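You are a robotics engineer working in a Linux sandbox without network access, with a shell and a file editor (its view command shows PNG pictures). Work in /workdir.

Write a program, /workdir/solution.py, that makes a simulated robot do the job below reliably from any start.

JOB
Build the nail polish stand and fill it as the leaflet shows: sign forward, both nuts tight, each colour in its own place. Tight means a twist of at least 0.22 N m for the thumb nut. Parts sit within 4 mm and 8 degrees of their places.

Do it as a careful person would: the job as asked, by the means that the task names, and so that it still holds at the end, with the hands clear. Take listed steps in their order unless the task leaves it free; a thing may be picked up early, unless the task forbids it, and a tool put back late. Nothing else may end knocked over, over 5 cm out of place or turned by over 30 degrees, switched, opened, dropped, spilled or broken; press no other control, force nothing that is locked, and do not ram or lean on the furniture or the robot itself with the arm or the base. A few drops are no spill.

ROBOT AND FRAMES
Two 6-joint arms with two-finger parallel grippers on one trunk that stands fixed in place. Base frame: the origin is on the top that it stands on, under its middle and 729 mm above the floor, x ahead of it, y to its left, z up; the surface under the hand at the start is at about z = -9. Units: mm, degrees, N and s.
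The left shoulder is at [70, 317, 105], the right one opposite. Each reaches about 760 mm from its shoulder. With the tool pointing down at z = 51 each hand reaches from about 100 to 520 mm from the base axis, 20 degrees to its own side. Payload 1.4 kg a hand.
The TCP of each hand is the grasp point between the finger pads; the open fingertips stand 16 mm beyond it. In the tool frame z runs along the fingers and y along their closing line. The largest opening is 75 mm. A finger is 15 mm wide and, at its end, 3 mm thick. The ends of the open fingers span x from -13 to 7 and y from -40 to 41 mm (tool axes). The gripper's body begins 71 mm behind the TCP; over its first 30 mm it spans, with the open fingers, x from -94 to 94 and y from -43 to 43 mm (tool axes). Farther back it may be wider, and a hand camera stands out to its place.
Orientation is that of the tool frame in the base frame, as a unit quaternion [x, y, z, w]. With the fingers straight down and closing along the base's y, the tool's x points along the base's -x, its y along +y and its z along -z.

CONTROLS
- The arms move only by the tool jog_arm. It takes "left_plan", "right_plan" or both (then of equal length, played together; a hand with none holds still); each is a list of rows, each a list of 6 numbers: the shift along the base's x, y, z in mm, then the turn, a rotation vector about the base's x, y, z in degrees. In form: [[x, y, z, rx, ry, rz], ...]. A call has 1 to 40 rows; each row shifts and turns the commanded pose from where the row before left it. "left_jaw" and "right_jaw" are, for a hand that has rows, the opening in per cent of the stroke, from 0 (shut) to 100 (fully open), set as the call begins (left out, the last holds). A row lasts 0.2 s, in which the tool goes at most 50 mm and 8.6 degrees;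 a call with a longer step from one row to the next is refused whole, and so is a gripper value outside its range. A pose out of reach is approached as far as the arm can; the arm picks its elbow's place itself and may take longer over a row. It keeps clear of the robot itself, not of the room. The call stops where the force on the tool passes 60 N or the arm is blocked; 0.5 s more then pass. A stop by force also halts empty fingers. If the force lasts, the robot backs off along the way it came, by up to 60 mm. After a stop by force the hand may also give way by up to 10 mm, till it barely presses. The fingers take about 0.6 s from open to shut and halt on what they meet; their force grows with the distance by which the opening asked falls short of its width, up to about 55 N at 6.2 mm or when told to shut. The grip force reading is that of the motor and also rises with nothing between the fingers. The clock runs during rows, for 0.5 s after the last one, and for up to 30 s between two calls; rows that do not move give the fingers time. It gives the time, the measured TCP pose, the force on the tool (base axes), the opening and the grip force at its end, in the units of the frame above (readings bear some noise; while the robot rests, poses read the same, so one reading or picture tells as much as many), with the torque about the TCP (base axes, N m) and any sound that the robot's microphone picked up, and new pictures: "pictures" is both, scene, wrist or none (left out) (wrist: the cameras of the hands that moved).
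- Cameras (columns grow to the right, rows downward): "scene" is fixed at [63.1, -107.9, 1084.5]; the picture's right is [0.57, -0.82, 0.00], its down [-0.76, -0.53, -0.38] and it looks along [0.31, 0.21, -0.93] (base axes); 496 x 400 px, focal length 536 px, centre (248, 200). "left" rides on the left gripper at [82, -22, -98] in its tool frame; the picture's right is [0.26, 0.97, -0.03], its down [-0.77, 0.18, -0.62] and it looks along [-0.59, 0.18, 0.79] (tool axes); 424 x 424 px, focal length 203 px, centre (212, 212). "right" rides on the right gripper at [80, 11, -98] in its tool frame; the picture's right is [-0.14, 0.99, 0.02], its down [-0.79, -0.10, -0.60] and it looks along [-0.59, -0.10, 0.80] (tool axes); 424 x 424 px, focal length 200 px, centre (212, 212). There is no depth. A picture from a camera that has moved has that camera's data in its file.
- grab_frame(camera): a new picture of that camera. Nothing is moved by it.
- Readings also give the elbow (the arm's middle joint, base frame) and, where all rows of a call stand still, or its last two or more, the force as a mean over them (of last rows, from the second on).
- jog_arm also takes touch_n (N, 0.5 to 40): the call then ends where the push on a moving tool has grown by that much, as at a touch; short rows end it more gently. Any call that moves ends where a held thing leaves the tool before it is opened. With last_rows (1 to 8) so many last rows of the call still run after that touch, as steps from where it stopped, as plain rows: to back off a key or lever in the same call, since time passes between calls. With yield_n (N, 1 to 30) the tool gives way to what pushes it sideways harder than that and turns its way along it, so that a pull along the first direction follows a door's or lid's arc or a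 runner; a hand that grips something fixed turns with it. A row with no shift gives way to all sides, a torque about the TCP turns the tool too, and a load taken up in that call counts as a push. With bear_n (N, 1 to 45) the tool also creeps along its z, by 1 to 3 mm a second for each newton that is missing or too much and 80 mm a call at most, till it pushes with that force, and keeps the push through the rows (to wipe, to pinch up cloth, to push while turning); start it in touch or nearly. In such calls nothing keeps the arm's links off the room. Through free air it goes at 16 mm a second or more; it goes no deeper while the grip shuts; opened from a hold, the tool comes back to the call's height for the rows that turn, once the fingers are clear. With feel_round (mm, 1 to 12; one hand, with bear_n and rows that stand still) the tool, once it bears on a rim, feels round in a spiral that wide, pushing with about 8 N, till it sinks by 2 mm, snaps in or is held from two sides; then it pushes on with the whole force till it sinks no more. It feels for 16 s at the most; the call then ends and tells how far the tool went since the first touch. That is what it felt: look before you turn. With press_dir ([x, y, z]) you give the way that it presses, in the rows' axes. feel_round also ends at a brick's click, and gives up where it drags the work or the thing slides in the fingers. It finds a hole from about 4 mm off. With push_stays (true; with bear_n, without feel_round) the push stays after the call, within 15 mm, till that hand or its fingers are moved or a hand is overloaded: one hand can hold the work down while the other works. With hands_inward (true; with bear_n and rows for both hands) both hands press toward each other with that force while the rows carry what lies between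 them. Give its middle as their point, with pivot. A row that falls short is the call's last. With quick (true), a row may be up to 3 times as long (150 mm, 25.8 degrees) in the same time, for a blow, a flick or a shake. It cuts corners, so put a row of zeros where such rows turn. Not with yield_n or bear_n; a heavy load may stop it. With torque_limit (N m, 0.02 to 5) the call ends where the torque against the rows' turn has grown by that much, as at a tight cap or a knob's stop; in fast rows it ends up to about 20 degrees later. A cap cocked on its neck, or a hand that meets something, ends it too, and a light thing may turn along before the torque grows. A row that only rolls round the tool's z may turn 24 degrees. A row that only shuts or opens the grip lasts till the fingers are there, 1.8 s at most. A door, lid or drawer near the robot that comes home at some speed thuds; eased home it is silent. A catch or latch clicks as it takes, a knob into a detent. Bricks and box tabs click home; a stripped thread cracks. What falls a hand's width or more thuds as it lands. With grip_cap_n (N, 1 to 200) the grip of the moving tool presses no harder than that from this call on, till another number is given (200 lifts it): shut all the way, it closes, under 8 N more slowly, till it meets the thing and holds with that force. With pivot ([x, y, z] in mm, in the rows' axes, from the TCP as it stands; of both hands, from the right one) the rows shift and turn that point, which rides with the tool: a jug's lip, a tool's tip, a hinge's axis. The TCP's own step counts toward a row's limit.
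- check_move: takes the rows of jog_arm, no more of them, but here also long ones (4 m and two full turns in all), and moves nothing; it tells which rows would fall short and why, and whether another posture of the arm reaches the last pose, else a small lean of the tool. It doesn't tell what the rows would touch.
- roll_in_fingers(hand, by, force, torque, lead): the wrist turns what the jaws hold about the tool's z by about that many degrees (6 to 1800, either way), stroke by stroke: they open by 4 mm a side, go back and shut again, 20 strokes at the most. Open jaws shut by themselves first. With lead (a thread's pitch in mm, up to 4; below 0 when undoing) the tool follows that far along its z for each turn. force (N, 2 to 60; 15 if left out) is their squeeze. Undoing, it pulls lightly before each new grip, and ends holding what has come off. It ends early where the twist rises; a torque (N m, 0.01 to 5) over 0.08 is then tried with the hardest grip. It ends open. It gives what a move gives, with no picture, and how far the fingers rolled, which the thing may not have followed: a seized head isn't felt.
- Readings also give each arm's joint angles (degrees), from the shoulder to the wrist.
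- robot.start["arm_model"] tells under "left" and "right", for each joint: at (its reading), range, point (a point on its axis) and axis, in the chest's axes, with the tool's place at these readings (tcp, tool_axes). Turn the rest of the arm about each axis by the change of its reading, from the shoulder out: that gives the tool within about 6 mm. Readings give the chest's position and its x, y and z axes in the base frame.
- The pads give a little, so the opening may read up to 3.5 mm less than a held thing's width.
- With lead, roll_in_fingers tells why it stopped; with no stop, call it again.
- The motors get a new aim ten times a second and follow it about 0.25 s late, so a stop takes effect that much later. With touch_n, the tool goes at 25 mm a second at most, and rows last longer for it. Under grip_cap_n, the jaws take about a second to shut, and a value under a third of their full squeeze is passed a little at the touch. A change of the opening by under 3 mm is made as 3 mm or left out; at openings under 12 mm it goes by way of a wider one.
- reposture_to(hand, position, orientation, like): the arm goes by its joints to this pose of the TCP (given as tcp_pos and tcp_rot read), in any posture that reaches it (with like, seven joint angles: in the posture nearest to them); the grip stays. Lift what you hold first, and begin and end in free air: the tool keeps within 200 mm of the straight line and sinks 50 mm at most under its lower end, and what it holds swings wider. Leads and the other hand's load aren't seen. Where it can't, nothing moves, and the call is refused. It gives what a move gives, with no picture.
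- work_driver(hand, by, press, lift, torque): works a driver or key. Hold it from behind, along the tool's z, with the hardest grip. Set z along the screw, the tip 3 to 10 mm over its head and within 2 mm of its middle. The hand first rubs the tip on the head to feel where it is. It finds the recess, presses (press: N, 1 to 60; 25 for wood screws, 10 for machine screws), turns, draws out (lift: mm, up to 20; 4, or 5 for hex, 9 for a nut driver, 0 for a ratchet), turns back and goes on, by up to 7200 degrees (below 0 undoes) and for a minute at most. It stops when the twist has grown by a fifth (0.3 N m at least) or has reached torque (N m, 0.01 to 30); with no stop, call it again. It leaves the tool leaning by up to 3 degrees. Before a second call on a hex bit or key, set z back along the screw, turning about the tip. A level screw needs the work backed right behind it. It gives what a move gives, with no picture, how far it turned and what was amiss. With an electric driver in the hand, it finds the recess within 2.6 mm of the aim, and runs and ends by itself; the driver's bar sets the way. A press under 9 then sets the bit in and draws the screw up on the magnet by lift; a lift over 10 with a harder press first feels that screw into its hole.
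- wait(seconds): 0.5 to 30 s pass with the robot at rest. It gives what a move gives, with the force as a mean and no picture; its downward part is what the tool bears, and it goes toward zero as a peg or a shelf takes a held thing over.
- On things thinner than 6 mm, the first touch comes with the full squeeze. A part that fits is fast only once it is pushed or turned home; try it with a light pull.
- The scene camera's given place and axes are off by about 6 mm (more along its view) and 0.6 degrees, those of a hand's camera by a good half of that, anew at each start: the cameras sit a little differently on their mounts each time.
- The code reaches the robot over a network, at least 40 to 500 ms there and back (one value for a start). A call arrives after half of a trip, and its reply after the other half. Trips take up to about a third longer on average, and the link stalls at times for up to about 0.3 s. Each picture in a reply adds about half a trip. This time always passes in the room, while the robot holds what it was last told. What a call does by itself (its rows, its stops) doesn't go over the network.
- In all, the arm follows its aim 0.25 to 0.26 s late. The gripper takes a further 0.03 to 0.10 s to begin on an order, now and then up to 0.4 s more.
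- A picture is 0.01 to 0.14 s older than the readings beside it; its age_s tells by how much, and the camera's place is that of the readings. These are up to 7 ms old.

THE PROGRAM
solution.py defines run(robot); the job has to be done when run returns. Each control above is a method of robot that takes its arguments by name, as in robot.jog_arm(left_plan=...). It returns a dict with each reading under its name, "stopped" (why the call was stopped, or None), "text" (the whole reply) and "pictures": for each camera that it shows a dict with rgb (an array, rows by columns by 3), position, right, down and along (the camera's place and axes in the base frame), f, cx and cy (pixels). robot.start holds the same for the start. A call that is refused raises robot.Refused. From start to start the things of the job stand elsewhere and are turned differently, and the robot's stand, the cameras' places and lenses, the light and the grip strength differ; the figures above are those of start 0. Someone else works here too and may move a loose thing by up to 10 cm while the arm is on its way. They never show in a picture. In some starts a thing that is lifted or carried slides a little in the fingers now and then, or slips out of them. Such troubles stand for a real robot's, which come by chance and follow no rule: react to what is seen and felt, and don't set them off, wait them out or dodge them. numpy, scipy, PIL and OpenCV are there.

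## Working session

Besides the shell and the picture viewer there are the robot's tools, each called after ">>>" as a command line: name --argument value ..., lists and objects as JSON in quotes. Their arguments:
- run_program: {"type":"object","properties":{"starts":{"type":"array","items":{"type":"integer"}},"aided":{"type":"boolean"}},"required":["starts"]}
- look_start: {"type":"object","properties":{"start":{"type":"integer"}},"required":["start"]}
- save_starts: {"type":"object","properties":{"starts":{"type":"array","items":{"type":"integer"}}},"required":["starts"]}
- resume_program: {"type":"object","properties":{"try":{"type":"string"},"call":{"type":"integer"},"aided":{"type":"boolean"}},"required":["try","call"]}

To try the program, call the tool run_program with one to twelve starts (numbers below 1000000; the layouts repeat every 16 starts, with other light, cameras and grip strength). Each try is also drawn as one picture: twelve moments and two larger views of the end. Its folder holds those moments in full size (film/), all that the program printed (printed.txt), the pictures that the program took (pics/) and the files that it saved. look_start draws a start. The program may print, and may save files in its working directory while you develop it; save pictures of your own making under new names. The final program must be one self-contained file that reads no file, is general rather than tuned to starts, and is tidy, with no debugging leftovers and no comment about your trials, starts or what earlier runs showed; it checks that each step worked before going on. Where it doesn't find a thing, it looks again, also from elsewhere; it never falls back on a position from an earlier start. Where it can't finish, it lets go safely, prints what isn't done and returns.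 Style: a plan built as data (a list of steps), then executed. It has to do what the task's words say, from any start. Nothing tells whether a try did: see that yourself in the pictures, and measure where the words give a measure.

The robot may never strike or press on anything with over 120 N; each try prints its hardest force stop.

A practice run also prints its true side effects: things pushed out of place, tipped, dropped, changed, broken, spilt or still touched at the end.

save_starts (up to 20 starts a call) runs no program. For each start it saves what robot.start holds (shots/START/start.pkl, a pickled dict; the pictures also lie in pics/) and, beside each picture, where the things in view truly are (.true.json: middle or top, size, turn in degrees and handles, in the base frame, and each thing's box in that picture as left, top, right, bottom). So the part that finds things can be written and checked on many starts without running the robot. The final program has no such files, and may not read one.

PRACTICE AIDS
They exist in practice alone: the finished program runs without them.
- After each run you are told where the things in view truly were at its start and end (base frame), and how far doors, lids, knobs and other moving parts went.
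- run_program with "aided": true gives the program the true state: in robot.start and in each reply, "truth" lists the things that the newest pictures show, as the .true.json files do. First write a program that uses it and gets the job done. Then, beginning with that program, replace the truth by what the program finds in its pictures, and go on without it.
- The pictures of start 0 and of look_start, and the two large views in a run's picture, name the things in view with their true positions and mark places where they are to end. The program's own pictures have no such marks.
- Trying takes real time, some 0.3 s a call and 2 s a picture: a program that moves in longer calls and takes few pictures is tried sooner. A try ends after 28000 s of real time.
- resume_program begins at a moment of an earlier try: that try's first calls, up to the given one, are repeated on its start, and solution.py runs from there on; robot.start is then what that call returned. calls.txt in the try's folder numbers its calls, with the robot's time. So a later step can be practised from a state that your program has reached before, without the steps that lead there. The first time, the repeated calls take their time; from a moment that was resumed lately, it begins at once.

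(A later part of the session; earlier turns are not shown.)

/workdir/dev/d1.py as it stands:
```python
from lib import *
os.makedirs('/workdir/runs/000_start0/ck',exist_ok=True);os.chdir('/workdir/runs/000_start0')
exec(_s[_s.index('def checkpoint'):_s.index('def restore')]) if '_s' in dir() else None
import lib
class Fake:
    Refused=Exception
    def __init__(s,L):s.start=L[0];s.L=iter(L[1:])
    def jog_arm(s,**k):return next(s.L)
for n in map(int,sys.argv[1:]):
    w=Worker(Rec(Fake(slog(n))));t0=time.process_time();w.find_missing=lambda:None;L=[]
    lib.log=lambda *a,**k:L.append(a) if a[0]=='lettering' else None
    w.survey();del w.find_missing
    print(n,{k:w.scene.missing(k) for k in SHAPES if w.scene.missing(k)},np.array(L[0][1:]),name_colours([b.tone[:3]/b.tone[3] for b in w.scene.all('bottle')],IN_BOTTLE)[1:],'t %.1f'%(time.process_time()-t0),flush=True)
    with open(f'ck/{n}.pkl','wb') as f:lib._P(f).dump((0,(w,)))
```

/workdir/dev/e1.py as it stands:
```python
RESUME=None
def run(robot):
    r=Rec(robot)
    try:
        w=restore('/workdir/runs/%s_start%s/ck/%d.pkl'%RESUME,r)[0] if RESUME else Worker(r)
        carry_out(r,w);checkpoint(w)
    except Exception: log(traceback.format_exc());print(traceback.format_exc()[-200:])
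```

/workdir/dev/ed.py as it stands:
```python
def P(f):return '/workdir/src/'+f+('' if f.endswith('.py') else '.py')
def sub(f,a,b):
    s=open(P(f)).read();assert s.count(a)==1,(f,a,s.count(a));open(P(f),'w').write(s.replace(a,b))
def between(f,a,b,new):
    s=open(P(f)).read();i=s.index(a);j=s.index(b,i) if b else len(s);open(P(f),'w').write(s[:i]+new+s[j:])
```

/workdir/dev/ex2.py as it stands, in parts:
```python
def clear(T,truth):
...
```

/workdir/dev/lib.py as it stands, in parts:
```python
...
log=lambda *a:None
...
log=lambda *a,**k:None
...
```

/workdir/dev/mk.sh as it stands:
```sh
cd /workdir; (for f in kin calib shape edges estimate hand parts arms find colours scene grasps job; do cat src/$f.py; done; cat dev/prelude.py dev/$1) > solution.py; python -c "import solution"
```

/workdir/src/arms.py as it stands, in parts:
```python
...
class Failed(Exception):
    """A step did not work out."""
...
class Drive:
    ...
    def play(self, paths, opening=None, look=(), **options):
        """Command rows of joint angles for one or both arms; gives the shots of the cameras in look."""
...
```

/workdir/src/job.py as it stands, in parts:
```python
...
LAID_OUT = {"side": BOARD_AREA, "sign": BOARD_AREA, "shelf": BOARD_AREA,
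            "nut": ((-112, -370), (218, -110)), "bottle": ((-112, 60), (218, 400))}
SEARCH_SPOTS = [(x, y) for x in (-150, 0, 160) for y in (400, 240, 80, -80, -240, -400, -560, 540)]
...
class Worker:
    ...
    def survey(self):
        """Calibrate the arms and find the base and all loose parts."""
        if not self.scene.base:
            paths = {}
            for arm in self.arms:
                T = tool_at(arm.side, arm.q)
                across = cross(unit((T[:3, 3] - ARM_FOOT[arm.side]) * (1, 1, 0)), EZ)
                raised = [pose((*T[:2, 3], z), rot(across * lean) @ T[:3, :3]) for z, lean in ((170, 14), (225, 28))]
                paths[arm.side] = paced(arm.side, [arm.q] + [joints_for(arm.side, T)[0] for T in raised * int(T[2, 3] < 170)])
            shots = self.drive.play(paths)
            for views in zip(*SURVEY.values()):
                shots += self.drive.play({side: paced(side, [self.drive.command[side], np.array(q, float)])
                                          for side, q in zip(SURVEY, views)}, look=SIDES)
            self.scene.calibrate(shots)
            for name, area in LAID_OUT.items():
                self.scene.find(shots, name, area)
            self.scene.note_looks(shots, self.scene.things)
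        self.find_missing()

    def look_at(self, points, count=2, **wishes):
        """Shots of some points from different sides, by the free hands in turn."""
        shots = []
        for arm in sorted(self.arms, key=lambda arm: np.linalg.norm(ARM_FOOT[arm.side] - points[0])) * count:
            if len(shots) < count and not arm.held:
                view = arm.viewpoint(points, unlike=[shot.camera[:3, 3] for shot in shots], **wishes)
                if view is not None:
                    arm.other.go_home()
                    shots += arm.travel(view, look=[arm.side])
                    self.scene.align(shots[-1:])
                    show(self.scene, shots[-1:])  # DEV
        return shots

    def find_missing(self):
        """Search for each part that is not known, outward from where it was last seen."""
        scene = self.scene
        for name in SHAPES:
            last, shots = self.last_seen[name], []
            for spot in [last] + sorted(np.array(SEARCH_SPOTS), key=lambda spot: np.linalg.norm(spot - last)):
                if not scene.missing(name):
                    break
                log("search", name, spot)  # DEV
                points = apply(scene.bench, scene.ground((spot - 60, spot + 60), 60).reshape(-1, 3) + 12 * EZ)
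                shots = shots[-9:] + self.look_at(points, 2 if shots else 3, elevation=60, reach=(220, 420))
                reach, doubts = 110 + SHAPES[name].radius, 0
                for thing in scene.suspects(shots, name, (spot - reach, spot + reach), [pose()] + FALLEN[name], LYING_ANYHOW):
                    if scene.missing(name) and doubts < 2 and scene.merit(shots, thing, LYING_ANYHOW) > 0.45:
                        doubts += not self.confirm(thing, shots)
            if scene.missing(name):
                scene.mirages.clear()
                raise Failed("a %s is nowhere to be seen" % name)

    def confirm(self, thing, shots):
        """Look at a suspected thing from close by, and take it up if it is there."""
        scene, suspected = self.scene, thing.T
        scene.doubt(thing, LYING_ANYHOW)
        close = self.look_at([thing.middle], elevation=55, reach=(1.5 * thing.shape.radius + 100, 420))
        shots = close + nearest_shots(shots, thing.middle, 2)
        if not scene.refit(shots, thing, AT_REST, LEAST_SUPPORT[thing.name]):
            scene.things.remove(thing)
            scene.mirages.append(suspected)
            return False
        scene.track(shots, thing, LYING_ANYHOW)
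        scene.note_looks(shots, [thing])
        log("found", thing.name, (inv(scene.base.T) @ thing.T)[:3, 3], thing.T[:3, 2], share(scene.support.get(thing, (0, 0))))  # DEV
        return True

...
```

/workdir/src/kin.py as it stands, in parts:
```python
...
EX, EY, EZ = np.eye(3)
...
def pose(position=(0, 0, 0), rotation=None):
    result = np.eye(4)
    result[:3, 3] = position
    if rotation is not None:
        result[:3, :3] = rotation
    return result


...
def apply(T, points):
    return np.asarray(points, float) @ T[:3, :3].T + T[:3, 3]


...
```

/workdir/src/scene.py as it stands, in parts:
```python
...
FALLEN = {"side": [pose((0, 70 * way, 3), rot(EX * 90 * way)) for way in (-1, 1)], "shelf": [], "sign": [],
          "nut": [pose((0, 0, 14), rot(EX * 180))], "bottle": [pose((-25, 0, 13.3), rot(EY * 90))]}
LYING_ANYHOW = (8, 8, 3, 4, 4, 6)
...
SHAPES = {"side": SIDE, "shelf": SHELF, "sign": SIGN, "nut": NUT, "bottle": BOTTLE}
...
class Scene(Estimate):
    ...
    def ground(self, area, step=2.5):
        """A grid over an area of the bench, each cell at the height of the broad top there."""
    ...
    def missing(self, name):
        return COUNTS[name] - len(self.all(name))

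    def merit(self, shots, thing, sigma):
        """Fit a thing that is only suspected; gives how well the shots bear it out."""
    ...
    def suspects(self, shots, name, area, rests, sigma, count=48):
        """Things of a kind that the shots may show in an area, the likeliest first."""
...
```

View /workdir/v/a.png

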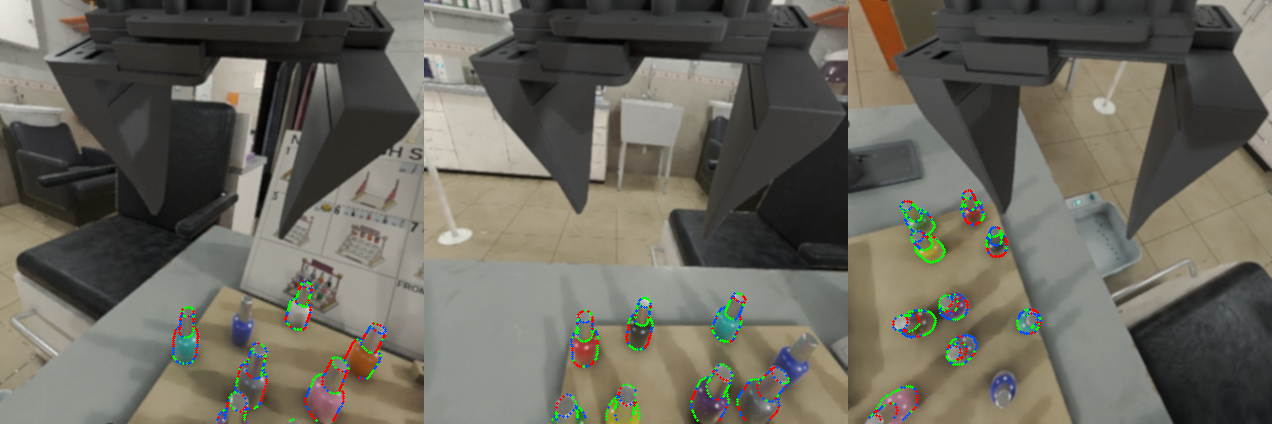

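```bash
cd /workdir/dev && python - <<'EOF'
from ed import *
between('job','    def find_missing(self):','    def confirm(','''    def searches(self, name, survey):
        """Shots, with the area and the rest poses to be looked for in them, outward from where a part was last seen."""
        if survey:
            yield survey, LAID_OUT[name], [pose()]
        last, shots, reach = self.last_seen[name], [], 110 + SHAPES[name].radius
        for spot in [last] + sorted(np.array(SEARCH_SPOTS), key=lambda spot: np.linalg.norm(spot - last)):
            log("search", name, spot)  # DEV
            points = apply(self.scene.bench, self.scene.ground((spot - 60, spot + 60), 60).reshape(-1, 3) + 12 * EZ)
            shots = shots[-9:] + self.look_at(points, 2 if shots else 3, elevation=60, reach=(220, 420))
            yield shots, (spot - reach, spot + reach), [pose()] + FALLEN[name]
        self.scene.mirages.clear()
        raise Failed("a %s is nowhere to be seen" % name)

    def find_missing(self, survey=()):
        """Search for each part that is not known."""
        scene = self.scene
        for name in filter(scene.missing, SHAPES):
            for shots, area, rests in self.searches(name, survey):
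                doubts = 0
                for thing in scene.suspects(shots, name, area, rests, LYING_ANYHOW):
                    if scene.missing(name) and doubts < 2 and scene.merit(shots, thing, LYING_ANYHOW) > 0.47:
                        doubts += not self.confirm(thing, shots)
                if not scene.missing(name):
                    break

''')
between('job','''        if not self.scene.base:
            paths = {}''','            for arm in self.arms:\n                T = tool_at','''        shots = []
        if not self.scene.base:
            paths = {}
''')
sub('job','            shots = self.drive.play(paths)\n','            self.drive.play(paths)\n')
sub('job','''self.scene.things)
        self.find_missing()''','''self.scene.things)
        self.find_missing(shots)''')
EOF
sed -i 's/w.find_missing=lambda:None/w.find_missing=lambda *a:None/' d1.py; cat r1.py; sed -n '/^class Shot/,/^class /p' ../src/calib.py | head -60; sed -n '/def support/,$p' ../src/edges.py
```

```text
from lib import *
import lib
class Stop(Exception):pass
class Fk:
    def jog_arm(s,**k):raise Stop(len(k.get('left_plan',k.get('right_plan'))))
lib.log=lambda *a,**k:print('  ',*a) if a[0]=='travel' else None
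for r,n in (('027_96',539),('027_99',1035),('027_114',467),('027_114',630),('027_96',613)):
    for seed in range(2):
        w=ck(r,n)[0];w.drive.robot=Fk();t0=time.process_time()
        for a in w.arms:a.balked=[];a.random=np.random.default_rng(seed)
        st=steps_left(w)[0]
        try:st.action(w,*st.arguments)
        except (Stop,Failed) as e:print(r,n,repr(e),'%.1f'%(time.process_time()-t0))
class Shot:
    """A hand camera's picture with the readings of both arms."""

    def __init__(self, reply, side, calibrations):
        picture = reply["pictures"][side]
        self.side, self.calibrations = side, calibrations
        self.rgb = np.ascontiguousarray(picture["rgb"], np.uint8)
        self.f = float(picture["f"])
        self.centre = np.array([picture["cx"], picture["cy"]]) - 0.5
        self.q = {s: read_joints(reply, s) for s in SIDES}
        self.width = {s: reply[s + "_width"] for s in SIDES}
        self.slack = {s: calibrations[s].slack for s in SIDES}
        self.maps = {}
        self.refresh()

    def refresh(self, sides=SIDES):
        self.tool = getattr(self, "tool", {})
        self.tool.update({s: self.calibrations[s].tool(self.q[s], self.slack[s]) for s in sides})
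        self.camera = self.tool[self.side][0] @ self.calibrations[self.side].mount

    def project(self, points):
        local = (np.asarray(points, float) - self.camera[:3, 3]) @ self.camera[:3, :3]
        return local[..., :2] / np.maximum(local[..., 2:], 1e-3) * self.f + self.centre

    def rays(self, pixels):
        flat = (np.asarray(pixels, float) - self.centre) / self.f
        return np.concatenate([flat, np.ones_like(flat[..., :1])], -1) @ self.camera[:3, :3].T

    def inside(self, pixels, border=3):
        return ((pixels >= border) & (pixels <= np.array(self.rgb.shape[1::-1]) - 1 - border)).all(-1)


def feature_tracks(shots, features, tolerance):
    """Rows (shot, track, x, y) of picture features that several shots show."""
    parent = {}

    def root(key):
        while parent.setdefault(key, key) != key:
            key = parent[key]
        return key

    rays = [shot.rays(pixels) for shot, (pixels, _) in zip(shots, features)]
    rays = [(r / np.linalg.norm(r, axis=1, keepdims=True)).astype(np.float32) for r in rays]
    flat = [(pixels - shot.centre) / shot.f for shot, (pixels, _) in zip(shots, features)]
    for i, a in enumerate(shots):
        for j, b in enumerate(shots[:i]):
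            if a.camera[:3, 2] @ b.camera[:3, 2] < 0.1 or min(len(flat[i]), len(flat[j])) < 10:
                continue
            normal = cross(unit(a.camera[:3, 3] - b.camera[:3, 3]), rays[i]).astype(np.float32)
            alike = (features[i][1] @ features[j][1].T) * (np.abs(normal @ rays[j].T) < tolerance)
            own, other, best = np.arange(len(alike)), alike.argmax(1), alike.max(1)
            mutual = alike.argmax(0)[other] == own
            alike[own, other] = 0
            own = own[mutual & (best > 0.9) & (1 - best < 0.6 * (1 - alike.max(1)))]
            if tolerance > 0.05:
                if len(own) < 14:
                    continue
                matrix, kept = cv2.findEssentialMat(flat[i][own], flat[j][other[own]], np.eye(3),
                                                    cv2.USAC_MAGSAC, 0.99, 0.004)
                if matrix is None or kept.sum() < 12:
    def support(self, within=0.8):
        """How much visible edge lies where it should, and how much there is."""
        return np.array([self.weight @ (np.abs(self.miss) < within), self.weight.sum()])
```

```bash
cd /workdir && du -sh runs/027* | head; du -sh runs/027_start99/*; du -sh runs; free -m; sh dev/mk.sh e1.py
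```

```text
909M	runs/027_start114
1.4G	runs/027_start119
894M	runs/027_start96
2.1G	runs/027_start99
24K	runs/027_start99/calls.txt
44M	runs/027_start99/ck
3.2M	runs/027_start99/film
1.4M	runs/027_start99/film.png
64K	runs/027_start99/friction.txt
4.0K	runs/027_start99/leaflet.txt
120K	runs/027_start99/log.txt
111M	runs/027_start99/ov
332M	runs/027_start99/pics
4.0K	runs/027_start99/printed.txt
920K	runs/027_start99/replies.txt
691M	runs/027_start99/rp
120K	runs/027_start99/solution.py
874M	runs/027_start99/tr
8.5G	runs
               total        used        free      shared  buff/cache   available
Mem:            3984         302        3746          13         118        3682
Swap:              0           0           0
```

>>> run_program --starts '[128,129,132,133,136,137,138,139,140,141,142,143]'

```text
start 128: the program ran to its end; ended at 2049 s after 679 calls; force stops 0; side effects: none; picture: runs/029_start128/film.png
truly, at the start (base frame, mm): stepped side middle [385.0, 261.0, 85.0], turned 12.0 degrees; stepped side middle [424.0, 255.0, 85.0], turned 6.0 degrees; polish shelf middle [303.0, -195.0, 18.0], turned 98.0 degrees; polish shelf middle [383.0, -162.0, 18.0], turned 95.0 degrees; polish shelf middle [473.0, -143.0, 18.0], turned -82.0 degrees; header sign middle [545.0, -130.0, 34.0], turned -89.0 degrees; display polish bottle middle [393.0, 384.0, 37.0], turned 37.0 degrees; display polish bottle middle [327.0, 475.0, 37.0], turned 44.0 degrees; display polish bottle middle [358.0, 523.0, 37.0], turned 131.0 degrees; display polish bottle middle [236.0, 484.0, 37.0], turned 154.0 degrees; display polish bottle middle [323.0, 433.0, 37.0], turned -95.0 degrees; display polish bottle middle [117.0, 440.0, 37.0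], turned 28.0 degrees; display polish bottle middle [396.0, 479.0, 37.0], turned -54.0 degrees; display polish bottle middle [114.0, 395.0, 37.0], turned -89.0 degrees; display polish bottle middle [245.0, 559.0, 37.0], turned 115.0 degrees; display polish bottle middle [281.0, 419.0, 37.0], turned 127.0 degrees
truly, at the end (base frame, mm): stepped side middle [227.0, 342.0, 100.0], turned -78.0 degrees; stepped side middle [269.0, 146.0, 100.0], turned -78.0 degrees; polish shelf middle [196.0, 234.0, 50.0], turned 102.0 degrees; polish shelf middle [240.0, 243.0, 75.0], turned 102.0 degrees; polish shelf middle [283.0, 252.0, 100.0], turned -78.0 degrees; header sign middle [314.0, 258.0, 185.0], turned -78.0 degrees; display polish bottle middle [183.0, 300.0, 83.0], turned 76.0 degrees; display polish bottle middle [191.0, 256.0, 83.0], turned 31.0 degrees; display polish bottle middle [201.0, 212.0, 83.0], turned 103.0 degrees; display polish bottle middle [209.0, 168.0, 83.0], turned 129.0 degrees; display polish bottle middle [226.0, 309.0, 108.0], turned -80.0 degrees; display polish bottle middle [235.0, 265.0, 108.0], turned -69.0 degrees; display polish bottle middle [245.0, 221.0, 108.0], turned -54.0 degrees; display polish bottle middle [253.0, 176.0, 108.0], turned 148.0 degrees; display polish bottle middle [270.0, 318.0, 133.0], turned 72.0 degrees; display polish bottle middle [279.0, 274.0, 133.0], turned 178.0 degrees
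A nut is tight at 0.41 N m.
A nut is tight at 0.40 N m.
Trying to fill pocket 4 of the back row: the bottle slipped in the fingers.
Trying to fill pocket 4 of the back row: a bottle is not where it was.
The stand is built and filled.

start 129: the program ran to its end; ended at 1813 s after 613 calls; force stops 0; side effects: none; picture: runs/029_start129/film.png
truly, at the start (base frame, mm): stepped side middle [454.0, 74.0, 86.0], turned -3.0 degrees; stepped side middle [499.0, 85.0, 86.0], turned -1.0 degrees; polish shelf middle [280.0, -342.0, 19.0], turned 87.0 degrees; polish shelf middle [345.0, -339.0, 19.0], turned 85.0 degrees; polish shelf middle [420.0, -359.0, 19.0], turned -100.0 degrees; header sign middle [498.0, -334.0, 35.0], turned -92.0 degrees; display polish bottle middle [325.0, 376.0, 38.0], turned 25.0 degrees; display polish bottle middle [510.0, 189.0, 38.0], turned 59.0 degrees; display polish bottle middle [419.0, 401.0, 38.0], turned 88.0 degrees; display polish bottle middle [506.0, 398.0, 38.0], turned -159.0 degrees; display polish bottle middle [523.0, 327.0, 38.0], turned 104.0 degrees; display polish bottle middle [452.0, 221.0, 38.0], turned 69.0 degrees; display polish bottle middle [437.0, 331.0, 38.0], turned 110.0 degrees; display polish bottle middle [313.0, 326.0, 38.0], turned 169.0 degrees; display polish bottle middle [424.0, 261.0, 38.0], turned 107.0 degrees; display polish bottle middle [350.0, 240.0, 38.0], turned 7.0 degrees
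truly, at the end (base frame, mm): stepped side middle [323.0, 193.0, 102.0], turned -93.0 degrees; stepped side middle [313.0, -6.0, 102.0], turned -93.0 degrees; polish shelf middle [265.0, 96.0, 51.0], turned -93.0 degrees; polish shelf middle [308.0, 94.0, 76.0], turned -93.0 degrees; polish shelf middle [354.0, 91.0, 101.0], turned 87.0 degrees; header sign middle [386.0, 89.0, 187.0], turned -93.0 degrees; display polish bottle middle [269.0, 163.0, 84.0], turned 4.0 degrees; display polish bottle middle [265.0, 118.0, 84.0], turned 92.0 degrees; display polish bottle middle [263.0, 73.0, 84.0], turned 68.0 degrees; display polish bottle middle [260.0, 28.0, 84.0], turned -179.0 degrees; display polish bottle middle [311.0, 160.0, 109.0], turned 82.0 degrees; display polish bottle middle [309.0, 115.0, 109.0], turned -157.0 degrees; display polish bottle middle [307.0, 71.0, 109.0], turned 132.0 degrees; display polish bottle middle [304.0, 25.0, 109.0], turned 96.0 degrees; display polish bottle middle [358.0, 158.0, 134.0], turned 153.0 degrees; display polish bottle middle [356.0, 114.0, 134.0], turned 127.0 degrees
A nut is tight at 0.46 N m.
A nut is tight at 0.38 N m.
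The stand is built and filled.

start 132: the program ran to its end; ended at 1574 s after 607 calls; force stops 0; side effects: none; picture: runs/029_start132/film.png
truly, at the start (base frame, mm): stepped side middle [489.0, 43.0, 85.0], turned -12.0 degrees; stepped side middle [534.0, 53.0, 85.0], turned -7.0 degrees; polish shelf middle [271.0, -344.0, 19.0], turned 83.0 degrees; polish shelf middle [344.0, -353.0, 19.0], turned 83.0 degrees; polish shelf middle [421.0, -350.0, 19.0], turned 88.0 degrees; header sign middle [476.0, -392.0, 34.0], turned 85.0 degrees; display polish bottle middle [485.0, 181.0, 38.0], turned -102.0 degrees; display polish bottle middle [356.0, 398.0, 38.0], turned 111.0 degrees; display polish bottle middle [480.0, 338.0, 38.0], turned 117.0 degrees; display polish bottle middle [327.0, 312.0, 38.0], turned -161.0 degrees; display polish bottle middle [487.0, 380.0, 38.0], turned 25.0 degrees; display polish bottle middle [562.0, 261.0, 38.0], turned -157.0 degrees; display polish bottle middle [519.0, 159.0, 38.0], turned 104.0 degrees; display polish bottle middle [466.0, 274.0, 38.0], turned -105.0 degrees; display polish bottle middle [406.0, 242.0, 38.0], turned 33.0 degrees; display polish bottle middle [540.0, 196.0, 38.0], turned -137.0 degrees
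truly, at the end (base frame, mm): stepped side middle [350.0, 188.0, 101.0], turned -97.0 degrees; stepped side middle [326.0, -11.0, 101.0], turned -97.0 degrees; polish shelf middle [285.0, 95.0, 51.0], turned -97.0 degrees; polish shelf middle [328.0, 89.0, 76.0], turned -97.0 degrees; polish shelf middle [372.0, 84.0, 101.0], turned -97.0 degrees; header sign middle [404.0, 80.0, 186.0], turned -97.0 degrees; display polish bottle middle [293.0, 162.0, 84.0], turned -21.0 degrees; display polish bottle middle [287.0, 117.0, 84.0], turned 88.0 degrees; display polish bottle middle [282.0, 72.0, 84.0], turned 101.0 degrees; display polish bottle middle [276.0, 27.0, 84.0], turned -171.0 degrees; display polish bottle middle [336.0, 155.0, 109.0], turned 29.0 degrees; display polish bottle middle [331.0, 110.0, 109.0], turned -157.0 degrees; display polish bottle middle [325.0, 66.0, 109.0], turned 143.0 degrees; display polish bottle middle [320.0, 21.0, 109.0], turned -100.0 degrees; display polish bottle middle [380.0, 150.0, 134.0], turned 62.0 degrees; display polish bottle middle [375.0, 105.0, 134.0], turned -125.0 degrees
A nut is tight at 0.40 N m.
A nut is tight at 0.38 N m.
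The stand is built and filled.

start 133: the program ran to its end; ended at 222 s after 69 calls; force stops 0; side effects: ps side0 is still touched; picture: runs/029_start133/film.png
truly, at the start (base frame, mm): stepped side middle [440.0, 62.0, 87.0], turned -12.0 degrees; stepped side middle [520.0, 51.0, 87.0], turned -12.0 degrees; polish shelf middle [229.0, -306.0, 21.0], turned 83.0 degrees; polish shelf middle [304.0, -344.0, 21.0], turned 70.0 degrees; polish shelf middle [375.0, -345.0, 21.0], turned 72.0 degrees; header sign middle [453.0, -346.0, 36.0], turned 70.0 degrees; display polish bottle middle [528.0, 168.0, 40.0], turned -57.0 degrees; display polish bottle middle [309.0, 432.0, 40.0], turned -167.0 degrees; display polish bottle middle [349.0, 300.0, 40.0], turned 128.0 degrees; display polish bottle middle [512.0, 208.0, 40.0], turned 175.0 degrees; display polish bottle middle [469.0, 182.0, 40.0], turned -152.0 degrees; display polish bottle middle [289.0, 321.0, 40.0], turned 119.0 degrees; display polish bottle middle [453.0, 396.0, 40.0], turned 30.0 degrees; display polish bottle middle [444.0, 282.0, 40.0], turned -119.0 degrees; display polish bottle middle [527.0, 295.0, 40.0], turned 13.0 degrees; display polish bottle middle [417.0, 324.0, 40.0], turned -42.0 degrees
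truly, at the end (base frame, mm): stepped side middle [315.0, 13.0, 127.0], turned -102.0 degrees; stepped side middle [520.0, 51.0, 87.0], turned -12.0 degrees; polish shelf middle [229.0, -306.0, 21.0], turned 83.0 degrees; polish shelf middle [304.0, -344.0, 21.0], turned 70.0 degrees; polish shelf middle [375.0, -345.0, 21.0], turned 72.0 degrees; display polish bottle middle [528.0, 168.0, 40.0], turned -57.0 degrees; display polish bottle middle [309.0, 432.0, 40.0], turned -167.0 degrees; display polish bottle middle [349.0, 300.0, 40.0], turned 128.0 degrees; display polish bottle middle [512.0, 208.0, 40.0], turned 175.0 degrees; display polish bottle middle [469.0, 182.0, 40.0], turned -152.0 degrees; display polish bottle middle [289.0, 321.0, 40.0], turned 119.0 degrees; display polish bottle middle [453.0, 396.0, 40.0], turned 30.0 degrees; display polish bottle middle [444.0, 282.0, 40.0], turned -119.0 degrees; display polish bottle middle [527.0, 295.0, 40.0], turned 13.0 degrees; display polish bottle middle [417.0, 324.0, 40.0], turned -42.0 degrees; display polish bottle middle [495.0, 380.0, 40.0], turned -150.0 degrees
Trying to fit the left side: the side slipped in the fingers.
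Trying to fit the left side: the side does not go in.
Trying to fit the left side: the side is not seen in the hand.
Trying to fit the left side: the side is not seen in the hand.
Trying to fit the left side: the side is not seen in the hand.
Trying to fit the left side: the side is not seen in the hand.
Trying to fit the left side: the side is not seen in the hand.
Trying to take the hands clear: the side is not seen in the hand.
Trying to take the hands clear: the side is not seen in the hand.
Trying to take the hands clear: the side is not seen in the hand.
Not done: fit the left side; fit the right side; read the colours from the leaflet; fit the front shelf; fit the middle shelf; fit the back shelf; fit the sign; check that the sign faces forward; put on the left nut; tighten the left nut; put on the right nut; tighten the right nut; fill pocket 1 of the back row; fill pocket 2 of the back row; fill pocket 3 of the back row; fill pocket 4 of the back row; fill pocket 1 of the middle row; fill pocket 2 of the middle row; fill pocket 3 of the middle row; fill pocket 4 of the middle row; fill pocket 1 of the front row; fill pocket 2 of the front row; fill pocket 3 of the front row; fill pocket 4 of the front row; check the filled stand; take the hands clear.

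start 136: the program ran to its end; ended at 1305 s after 498 calls; force stops 0; side effects: none; picture: runs/029_start136/film.png
truly, at the start (base frame, mm): stepped side middle [421.0, 150.0, 85.0], turned -1.0 degrees; stepped side middle [483.0, 149.0, 85.0], turned -1.0 degrees; polish shelf middle [237.0, -279.0, 19.0], turned 74.0 degrees; polish shelf middle [337.0, -274.0, 19.0], turned 89.0 degrees; polish shelf middle [394.0, -293.0, 19.0], turned 91.0 degrees; header sign middle [468.0, -285.0, 34.0], turned 80.0 degrees; display polish bottle middle [246.0, 488.0, 38.0], turned 130.0 degrees; display polish bottle middle [487.0, 393.0, 38.0], turned -66.0 degrees; display polish bottle middle [345.0, 313.0, 38.0], turned 124.0 degrees; display polish bottle middle [200.0, 422.0, 38.0], turned 64.0 degrees; display polish bottle middle [454.0, 287.0, 38.0], turned -163.0 degrees; display polish bottle middle [195.0, 491.0, 38.0], turned -39.0 degrees; display polish bottle middle [190.0, 361.0, 38.0], turned 54.0 degrees; display polish bottle middle [370.0, 380.0, 38.0], turned 12.0 degrees; display polish bottle middle [477.0, 462.0, 38.0], turned 137.0 degrees; display polish bottle middle [440.0, 360.0, 38.0], turned 10.0 degrees
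truly, at the end (base frame, mm): stepped side middle [286.0, 264.0, 101.0], turned -91.0 degrees; stepped side middle [283.0, 65.0, 101.0], turned -91.0 degrees; polish shelf middle [231.0, 165.0, 51.0], turned 89.0 degrees; polish shelf middle [319.0, 164.0, 101.0], turned 89.0 degrees; polish shelf middle [275.0, 164.0, 76.0], turned 89.0 degrees; header sign middle [351.0, 163.0, 186.0], turned -91.0 degrees; display polish bottle middle [246.0, 488.0, 38.0], turned 130.0 degrees; display polish bottle middle [454.0, 287.0, 38.0], turned -163.0 degrees; display polish bottle middle [190.0, 361.0, 38.0], turned 54.0 degrees; display polish bottle middle [370.0, 380.0, 38.0], turned 12.0 degrees; display polish bottle middle [222.0, -173.0, 38.0], turned 81.0 degrees; display polish bottle middle [325.0, 438.0, 38.0], turned 69.0 degrees; display polish bottle middle [283.0, 358.0, 38.0], turned 2.0 degrees; thumb nut middle [353.0, 262.0, 178.0], turned -146.0 degrees; polish stand base middle [284.0, 164.0, 19.0], turned -91.0 degrees; polish stand leaflet middle [617.0, 252.0, 124.0], turned -91.0 degrees
Trying to fit the sign: a sign is not where it was.
A nut is tight at 0.44 N m.
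A nut is tight at 0.41 N m.
Trying to fill pocket 1 of the back row: the bottle is not seen in the hand.
Trying to fill pocket 1 of the back row: the bottle is not seen in the hand.
Trying to fill pocket 1 of the back row: the bottle is not seen in the hand.
Trying to fill pocket 1 of the back row: the bottle is not seen in the hand.
Trying to fill pocket 1 of the back row: the bottle is not seen in the hand.
Trying to fill pocket 1 of the back row: the bottle is not seen in the hand.
Trying to fill pocket 1 of the back row: the bottle is not seen in the hand.
Trying to take the hands clear: the bottle is not seen in the hand.
Trying to take the hands clear: the bottle is not seen in the hand.
Not done: fill pocket 1 of the back row; fill pocket 2 of the back row; fill pocket 3 of the back row; fill pocket 4 of the back row; fill pocket 1 of the middle row; fill pocket 2 of the middle row; fill pocket 3 of the middle row; fill pocket 4 of the middle row; fill pocket 1 of the front row; fill pocket 2 of the front row; fill pocket 3 of the front row; fill pocket 4 of the front row; check the filled stand.

start 137: the program ran to its end; ended at 2617 s after 785 calls; force stops 0; side effects: none; picture: runs/029_start137/film.png
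truly, at the start (base frame, mm): stepped side middle [427.0, 223.0, 92.0], turned 5.0 degrees; stepped side middle [484.0, 228.0, 92.0], turned 5.0 degrees; polish shelf middle [298.0, -216.0, 26.0], turned 101.0 degrees; polish shelf middle [375.0, -213.0, 26.0], turned -81.0 degrees; polish shelf middle [445.0, -199.0, 26.0], turned 93.0 degrees; header sign middle [530.0, -198.0, 41.0], turned 81.0 degrees; display polish bottle middle [374.0, 377.0, 45.0], turned 177.0 degrees; display polish bottle middle [469.0, 383.0, 45.0], turned 143.0 degrees; display polish bottle middle [456.0, 556.0, 45.0], turned -24.0 degrees; display polish bottle middle [190.0, 626.0, 11.0], turned -1.0 degrees; display polish bottle middle [394.0, 428.0, 45.0], turned -166.0 degrees; display polish bottle middle [259.0, 417.0, 45.0], turned 139.0 degrees; display polish bottle middle [203.0, 433.0, 45.0], turned 175.0 degrees; display polish bottle middle [242.0, 469.0, 45.0], turned -57.0 degrees; display polish bottle middle [392.0, 531.0, 45.0], turned 116.0 degrees; display polish bottle middle [300.0, 525.0, 45.0], turned -15.0 degrees
truly, at the end (base frame, mm): stepped side middle [281.0, 323.0, 108.0], turned -86.0 degrees; stepped side middle [297.0, 124.0, 108.0], turned -85.0 degrees; polish shelf middle [236.0, 219.0, 57.0], turned 95.0 degrees; polish shelf middle [324.0, 226.0, 107.0], turned -85.0 degrees; polish shelf middle [280.0, 223.0, 82.0], turned 95.0 degrees; header sign middle [356.0, 229.0, 193.0], turned -86.0 degrees; display polish bottle middle [230.0, 286.0, 90.0], turned 91.0 degrees; display polish bottle middle [234.0, 241.0, 90.0], turned 156.0 degrees; display polish bottle middle [238.0, 197.0, 90.0], turned -47.0 degrees; display polish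 bottle middle [242.0, 152.0, 90.0], turned -94.0 degrees; display polish bottle middle [275.0, 290.0, 115.0], turned -168.0 degrees; display polish bottle middle [278.0, 244.0, 115.0], turned 119.0 degrees; display polish bottle middle [281.0, 199.0, 115.0], turned 120.0 degrees; display polish bottle middle [285.0, 155.0, 115.0], turned -90.0 degrees; display polish bottle middle [320.0, 293.0, 140.0], turned 72.0 degrees; display polish bottle middle [323.0, 248.0, 140.0], turned -16.0 degrees
Trying to find the parts: a bottle is nowhere to be seen.
Trying to fit the left side: the right hand does not get there.
A nut is tight at 0.38 N m.
A nut is tight at 0.40 N m.
Trying to fill pocket 3 of the back row: the bottle slipped in the fingers.
Trying to fill pocket 4 of the front row: the left arm has no free way.
Trying to check the filled stand: a bottle is not in its place.
The stand is built and filled.

start 138: the program ran to its end; ended at 1828 s after 628 calls; force stops 0; side effects: none; picture: runs/029_start138/film.png
truly, at the start (base frame, mm): stepped side middle [465.0, 76.0, 88.0], turned 0.0 degrees; stepped side middle [492.0, 93.0, 88.0], turned -4.0 degrees; polish shelf middle [276.0, -322.0, 22.0], turned 87.0 degrees; polish shelf middle [340.0, -327.0, 22.0], turned 87.0 degrees; polish shelf middle [408.0, -347.0, 22.0], turned 86.0 degrees; header sign middle [462.0, -345.0, 37.0], turned 87.0 degrees; display polish bottle middle [436.0, 205.0, 41.0], turned -27.0 degrees; display polish bottle middle [339.0, 283.0, 41.0], turned 15.0 degrees; display polish bottle middle [508.0, 341.0, 41.0], turned -57.0 degrees; display polish bottle middle [251.0, 313.0, 41.0], turned -75.0 degrees; display polish bottle middle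 [425.0, 286.0, 41.0], turned 165.0 degrees; display polish bottle middle [277.0, 512.0, 7.0], turned 177.0 degrees; display polish bottle middle [438.0, 359.0, 41.0], turned 173.0 degrees; display polish bottle middle [359.0, 421.0, 41.0], turned -173.0 degrees; display polish bottle middle [529.0, 493.0, 7.0], turned 177.0 degrees; display polish bottle middle [361.0, 354.0, 41.0], turned 13.0 degrees
truly, at the end (base frame, mm): stepped side middle [318.0, 213.0, 104.0], turned -93.0 degrees; stepped side middle [308.0, 13.0, 104.0], turned -93.0 degrees; polish shelf middle [259.0, 117.0, 53.0], turned -93.0 degrees; polish shelf middle [303.0, 113.0, 78.0], turned -93.0 degrees; polish shelf middle [348.0, 111.0, 103.0], turned 87.0 degrees; header sign middle [379.0, 110.0, 189.0], turned -93.0 degrees; display polish bottle middle [264.0, 184.0, 86.0], turned 124.0 degrees; display polish bottle middle [261.0, 138.0, 86.0], turned 5.0 degrees; display polish bottle middle [258.0, 93.0, 86.0], turned -63.0 degrees; display polish bottle middle [256.0, 49.0, 86.0], turned -107.0 degrees; display polish bottle middle [308.0, 180.0, 111.0], turned 168.0 degrees; display polish bottle middle [305.0, 135.0, 111.0], turned 39.0 degrees; display polish bottle middle [302.0, 90.0, 111.0], turned 161.0 degrees; display polish bottle middle [300.0, 45.0, 111.0], turned 156.0 degrees; display polish bottle middle [353.0, 179.0, 136.0], turned 128.0 degrees; display polish bottle middle [350.0, 133.0, 136.0], turned 2.0 degrees
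A nut is tight at 0.39 N m.
A nut is tight at 0.40 N m.
Trying to fill pocket 2 of the back row: the bottle slipped in the fingers.
The stand is built and filled.

start 139: the program ran to its end; ended at 1707 s after 666 calls; force stops 0; side effects: none; picture: runs/029_start139/film.png
truly, at the start (base frame, mm): stepped side middle [450.0, 72.0, 92.0], turned -12.0 degrees; stepped side middle [530.0, 80.0, 92.0], turned -11.0 degrees; polish shelf middle [249.0, -295.0, 26.0], turned 81.0 degrees; polish shelf middle [311.0, -310.0, 26.0], turned -103.0 degrees; polish shelf middle [382.0, -315.0, 26.0], turned -101.0 degrees; header sign middle [437.0, -344.0, 41.0], turned 80.0 degrees; display polish bottle middle [505.0, 253.0, 45.0], turned 123.0 degrees; display polish bottle middle [427.0, 311.0, 45.0], turned 138.0 degrees; display polish bottle middle [345.0, 365.0, 45.0], turned -39.0 degrees; display polish bottle middle [402.0, 405.0, 45.0], turned -41.0 degrees; display polish bottle middle [428.0, 370.0, 45.0], turned 106.0 degrees; display polish bottle middle [358.0, 459.0, 45.0], turned -117.0 degrees; display polish bottle middle [539.0, 202.0, 45.0], turned -29.0 degrees; display polish bottle middle [540.0, 344.0, 45.0], turned 105.0 degrees; display polish bottle middle [559.0, 420.0, 45.0], turned 106.0 degrees; display polish bottle middle [490.0, 336.0, 45.0], turned -65.0 degrees
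truly, at the end (base frame, mm): stepped side middle [357.0, 229.0, 108.0], turned -101.0 degrees; stepped side middle [318.0, 32.0, 108.0], turned -101.0 degrees; polish shelf middle [329.0, 132.0, 83.0], turned 79.0 degrees; polish shelf middle [285.0, 140.0, 58.0], turned -101.0 degrees; polish shelf middle [371.0, 123.0, 108.0], turned -101.0 degrees; header sign middle [402.0, 118.0, 193.0], turned -101.0 degrees; display polish bottle middle [299.0, 206.0, 91.0], turned 125.0 degrees; display polish bottle middle [290.0, 162.0, 91.0], turned 131.0 degrees; display polish bottle middle [282.0, 119.0, 91.0], turned -59.0 degrees; display polish bottle middle [273.0, 74.0, 91.0], turned -78.0 degrees; display polish bottle middle [342.0, 197.0, 116.0], turned 49.0 degrees; display polish bottle middle [333.0, 153.0, 116.0], turned -163.0 degrees; display polish bottle middle [325.0, 109.0, 116.0], turned 4.0 degrees; display polish bottle middle [316.0, 64.0, 116.0], turned 82.0 degrees; display polish bottle middle [385.0, 190.0, 141.0], turned 122.0 degrees; display polish bottle middle [376.0, 145.0, 141.0], turned -82.0 degrees
Trying to fit the right side: the side does not go in.
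A nut is tight at 0.40 N m.
A nut is tight at 0.41 N m.
The stand is built and filled.

start 140: the program ran to its end; ended at 1914 s after 665 calls; force stops 0; side effects: none; picture: runs/029_start140/film.png
truly, at the start (base frame, mm): stepped side middle [428.0, 129.0, 85.0], turned -3.0 degrees; stepped side middle [484.0, 103.0, 85.0], turned -9.0 degrees; polish shelf middle [282.0, -290.0, 18.0], turned 95.0 degrees; polish shelf middle [361.0, -310.0, 18.0], turned 97.0 degrees; polish shelf middle [434.0, -289.0, 18.0], turned 87.0 degrees; header sign middle [483.0, -298.0, 34.0], turned 84.0 degrees; display polish bottle middle [516.0, 358.0, 37.0], turned 106.0 degrees; display polish bottle middle [213.0, 305.0, 37.0], turned -154.0 degrees; display polish bottle middle [518.0, 277.0, 37.0], turned 117.0 degrees; display polish bottle middle [377.0, 346.0, 37.0], turned 86.0 degrees; display polish bottle middle [416.0, 303.0, 37.0], turned -82.0 degrees; display polish bottle middle [468.0, 294.0, 37.0], turned -25.0 degrees; display polish bottle middle [343.0, 429.0, 37.0], turned 168.0 degrees; display polish bottle middle [383.0, 450.0, 37.0], turned 160.0 degrees; display polish bottle middle [488.0, 242.0, 37.0], turned 82.0 degrees; display polish bottle middle [502.0, 450.0, 37.0], turned 3.0 degrees
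truly, at the end (base frame, mm): stepped side middle [313.0, 234.0, 101.0], turned -92.0 degrees; stepped side middle [305.0, 35.0, 101.0], turned -92.0 degrees; polish shelf middle [300.0, 135.0, 75.0], turned 88.0 degrees; polish shelf middle [256.0, 137.0, 50.0], turned -92.0 degrees; polish shelf middle [345.0, 133.0, 100.0], turned -92.0 degrees; header sign middle [377.0, 132.0, 186.0], turned -92.0 degrees; display polish bottle middle [259.0, 204.0, 83.0], turned 98.0 degrees; display polish bottle middle [257.0, 158.0, 83.0], turned 177.0 degrees; display polish bottle middle [255.0, 114.0, 83.0], turned 133.0 degrees; display polish bottle middle [253.0, 69.0, 83.0], turned 76.0 degrees; display polish bottle middle [303.0, 202.0, 108.0], turned -72.0 degrees; display polish bottle middle [301.0, 158.0, 108.0], turned -23.0 degrees; display polish bottle middle [300.0, 113.0, 108.0], turned 136.0 degrees; display polish bottle middle [299.0, 67.0, 108.0], turned 133.0 degrees; display polish bottle middle [348.0, 200.0, 133.0], turned 111.0 degrees; display polish bottle middle [346.0, 155.0, 133.0], turned -43.0 degrees
Trying to fit the left side: the side slipped in the fingers.
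Trying to fit the middle shelf: stopped in row 8 (right hand): the held thing left the tool; the commanded pose is now the measured one.
A nut is tight at 0.41 N m.
A nut is tight at 0.38 N m.
Trying to fill pocket 4 of the front row: the left arm has no free way.
The stand is built and filled.

start 141: the program ran to its end; ended at 461 s after 160 calls; force stops 0; side effects: none; picture: runs/029_start141/film.png
truly, at the start (base frame, mm): stepped side middle [388.0, 262.0, 92.0], turned 14.0 degrees; stepped side middle [456.0, 280.0, 92.0], turned 14.0 degrees; polish shelf middle [343.0, -194.0, 26.0], turned 104.0 degrees; polish shelf middle [418.0, -169.0, 26.0], turned 104.0 degrees; polish shelf middle [479.0, -170.0, 26.0], turned 101.0 degrees; header sign middle [558.0, -151.0, 41.0], turned 90.0 degrees; display polish bottle middle [342.0, 449.0, 45.0], turned 128.0 degrees; display polish bottle middle [263.0, 501.0, 45.0], turned -147.0 degrees; display polish bottle middle [388.0, 436.0, 45.0], turned -21.0 degrees; display polish bottle middle [187.0, 492.0, 45.0], turned -34.0 degrees; display polish bottle middle [412.0, 375.0, 45.0], turned 147.0 degrees; display polish bottle middle [210.0, 421.0, 45.0], turned 54.0 degrees; display polish bottle middle [284.0, 658.0, 12.0], turned 16.0 degrees; display polish bottle middle [253.0, 417.0, 45.0], turned 69.0 degrees; display polish bottle middle [240.0, 558.0, 45.0], turned 20.0 degrees; display polish bottle middle [122.0, 395.0, 45.0], turned -65.0 degrees
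truly, at the end (base frame, mm): stepped side middle [227.0, 337.0, 108.0], turned -75.0 degrees; stepped side middle [456.0, 280.0, 92.0], turned 14.0 degrees; polish shelf middle [343.0, -194.0, 26.0], turned 104.0 degrees; polish shelf middle [418.0, -169.0, 26.0], turned 104.0 degrees; polish shelf middle [479.0, -170.0, 26.0], turned 101.0 degrees; header sign middle [558.0, -151.0, 41.0], turned 90.0 degrees; display polish bottle middle [342.0, 449.0, 45.0], turned 128.0 degrees; display polish bottle middle [263.0, 501.0, 45.0], turned -147.0 degrees; display polish bottle middle [388.0, 436.0, 45.0], turned -21.0 degrees; display polish bottle middle [187.0, 492.0, 45.0], turned -34.0 degrees; display polish bottle middle [412.0, 375.0, 45.0], turned 147.0 degrees; display polish bottle middle [210.0, 421.0, 45.0], turned 54.0 degrees; display polish bottle middle [284.0, 658.0, 12.0], turned 16.0 degrees; display polish bottle middle [253.0, 417.0, 45.0], turned 69.0 degrees; display polish bottle middle [122.0, 395.0, 45.0], turned -65.0 degrees; display polish bottle middle [385.0, 489.0, 45.0], turned 162.0 degrees
Trying to fit the left side: the side slipped in the fingers.
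Trying to fit the left side: the side slipped in the fingers.
Trying to fit the left side: the side slipped in the fingers.
Trying to fit the left side: the side does not go in.
Trying to fit the left side: the side does not sit right.
Trying to fit the left side: the side does not go in.
Trying to fit the left side: the side does not go in.
Not done: fit the left side; fit the right side; read the colours from the leaflet; fit the front shelf; fit the middle shelf; fit the back shelf; fit the sign; check that the sign faces forward; put on the left nut; tighten the left nut; put on the right nut; tighten the right nut; fill pocket 1 of the back row; fill pocket 2 of the back row; fill pocket 3 of the back row; fill pocket 4 of the back row; fill pocket 1 of the middle row; fill pocket 2 of the middle row; fill pocket 3 of the middle row; fill pocket 4 of the middle row; fill pocket 1 of the front row; fill pocket 2 of the front row; fill pocket 3 of the front row; fill pocket 4 of the front row; check the filled stand.

start 142: the program ran to its end; ended at 614 s after 223 calls; force stops 0; side effects: none; picture: runs/029_start142/film.png
truly, at the start (base frame, mm): stepped side middle [383.0, 256.0, 90.0], turned 12.0 degrees; stepped side middle [444.0, 269.0, 90.0], turned 12.0 degrees; polish shelf middle [334.0, -200.0, 24.0], turned 109.0 degrees; polish shelf middle [391.0, -158.0, 24.0], turned 107.0 degrees; polish shelf middle [467.0, -160.0, 24.0], turned 102.0 degrees; header sign middle [526.0, -157.0, 39.0], turned -79.0 degrees; display polish bottle middle [416.0, 371.0, 43.0], turned 158.0 degrees; display polish bottle middle [356.0, 376.0, 43.0], turned 100.0 degrees; display polish bottle middle [309.0, 423.0, 43.0], turned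 127.0 degrees; display polish bottle middle [228.0, 488.0, 43.0], turned -164.0 degrees; display polish bottle middle [130.0, 535.0, 43.0], turned -101.0 degrees; display polish bottle middle [351.0, 575.0, 43.0], turned 91.0 degrees; display polish bottle middle [296.0, 558.0, 43.0], turned 42.0 degrees; display polish bottle middle [171.0, 534.0, 43.0], turned 102.0 degrees; display polish bottle middle [196.0, 398.0, 43.0], turned 76.0 degrees; display polish bottle middle [231.0, 436.0, 43.0], turned 17.0 degrees
truly, at the end (base frame, mm): stepped side middle [226.0, 338.0, 106.0], turned -78.0 degrees; stepped side middle [267.0, 142.0, 106.0], turned -78.0 degrees; polish shelf middle [195.0, 229.0, 56.0], turned 102.0 degrees; polish shelf middle [238.0, 238.0, 81.0], turned 102.0 degrees; polish shelf middle [281.0, 247.0, 106.0], turned 102.0 degrees; header sign middle [390.0, -172.0, 39.0], turned -98.0 degrees; display polish bottle middle [416.0, 371.0, 43.0], turned 158.0 degrees; display polish bottle middle [356.0, 376.0, 43.0], turned 100.0 degrees; display polish bottle middle [309.0, 423.0, 43.0], turned 127.0 degrees; display polish bottle middle [228.0, 488.0, 43.0], turned -164.0 degrees; display polish bottle middle [130.0, 535.0, 43.0], turned -101.0 degrees; display polish bottle middle [351.0, 575.0, 43.0], turned 91.0 degrees; display polish bottle middle [296.0, 558.0, 43.0], turned 42.0 degrees; display polish bottle middle [171.0, 534.0, 43.0], turned 102.0 degrees; display polish bottle middle [196.0, 398.0, 43.0], turned 76.0 degrees; display polish bottle middle [231.0, 436.0, 43.0], turned 17.0 degrees
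Trying to fit the sign: the right arm has no free way.
Trying to fit the sign: the sign slipped in the fingers.
Trying to fit the sign: the sign is not seen in the hand.
Trying to fit the sign: the sign does not go in.
Trying to fit the sign: the sign does not go in.
Trying to fit the sign: the sign does not go in.
Trying to fit the sign: the stand is not where it was.
Not done: fit the sign; check that the sign faces forward; put on the left nut; tighten the left nut; put on the right nut; tighten the right nut; fill pocket 1 of the back row; fill pocket 2 of the back row; fill pocket 3 of the back row; fill pocket 4 of the back row; fill pocket 1 of the middle row; fill pocket 2 of the middle row; fill pocket 3 of the middle row; fill pocket 4 of the middle row; fill pocket 1 of the front row; fill pocket 2 of the front row; fill pocket 3 of the front row; fill pocket 4 of the front row; check the filled stand.

start 143: the program ran to its end; ended at 807 s after 409 calls; force stops 0; side effects: none; picture: runs/029_start143/film.png
truly, at the start (base frame, mm): stepped side middle [426.0, 102.0, 87.0], turned -15.0 degrees; stepped side middle [506.0, 87.0, 87.0], turned -10.0 degrees; polish shelf middle [232.0, -267.0, 21.0], turned 80.0 degrees; polish shelf middle [308.0, -288.0, 21.0], turned -97.0 degrees; polish shelf middle [370.0, -321.0, 21.0], turned 80.0 degrees; header sign middle [417.0, -339.0, 36.0], turned -102.0 degrees; display polish bottle middle [514.0, 422.0, 40.0], turned -104.0 degrees; display polish bottle middle [382.0, 289.0, 40.0], turned -113.0 degrees; display polish bottle middle [498.0, 202.0, 40.0], turned 7.0 degrees; display polish bottle middle [308.0, 338.0, 40.0], turned -81.0 degrees; display polish bottle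 middle [548.0, 292.0, 40.0], turned 5.0 degrees; display polish bottle middle [303.0, 292.0, 40.0], turned 104.0 degrees; display polish bottle middle [447.0, 359.0, 40.0], turned 145.0 degrees; display polish bottle middle [319.0, 462.0, 40.0], turned -34.0 degrees; display polish bottle middle [360.0, 401.0, 40.0], turned 107.0 degrees; display polish bottle middle [464.0, 426.0, 40.0], turned -5.0 degrees
truly, at the end (base frame, mm): stepped side middle [329.0, 231.0, 103.0], turned -100.0 degrees; stepped side middle [296.0, 33.0, 103.0], turned -100.0 degrees; polish shelf middle [303.0, 134.0, 78.0], turned 81.0 degrees; polish shelf middle [260.0, 141.0, 53.0], turned -100.0 degrees; polish shelf middle [347.0, 127.0, 103.0], turned -100.0 degrees; header sign middle [379.0, 121.0, 188.0], turned -100.0 degrees; display polish bottle middle [514.0, 422.0, 40.0], turned -104.0 degrees; display polish bottle middle [382.0, 289.0, 40.0], turned -113.0 degrees; display polish bottle middle [498.0, 202.0, 40.0], turned 7.0 degrees; display polish bottle middle [308.0, 338.0, 40.0], turned -81.0 degrees; display polish bottle middle [548.0, 292.0, 40.0], turned 5.0 degrees; display polish bottle middle [303.0, 292.0, 40.0], turned 104.0 degrees; display polish bottle middle [447.0, 359.0, 40.0], turned 145.0 degrees; display polish bottle middle [319.0, 462.0, 40.0], turned -34.0 degrees; display polish bottle middle [360.0, 401.0, 40.0], turned 107.0 degrees; display polish bottle middle [464.0, 426.0, 40.0], turned -5.0 degrees
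Trying to fit the right side: a side is not where it was.
Trying to put on the left nut: the left hand does not get there.
Trying to put on the left nut: the left hand does not get there.
Trying to put on the left nut: a nut is not where it was.
Trying to put on the left nut: a nut is not where it was.
Trying to put on the left nut: the right arm has no free way.
Trying to put on the left nut: the right arm has no free way.
Trying to put on the left nut: the right arm has no free way.
Not done: put on the left nut; tighten the left nut; put on the right nut; tighten the right nut; fill pocket 1 of the back row; fill pocket 2 of the back row; fill pocket 3 of the back row; fill pocket 4 of the back row; fill pocket 1 of the middle row; fill pocket 2 of the middle row; fill pocket 3 of the middle row; fill pocket 4 of the middle row; fill pocket 1 of the front row; fill pocket 2 of the front row; fill pocket 3 of the front row; fill pocket 4 of the front row; check the filled stand.
```

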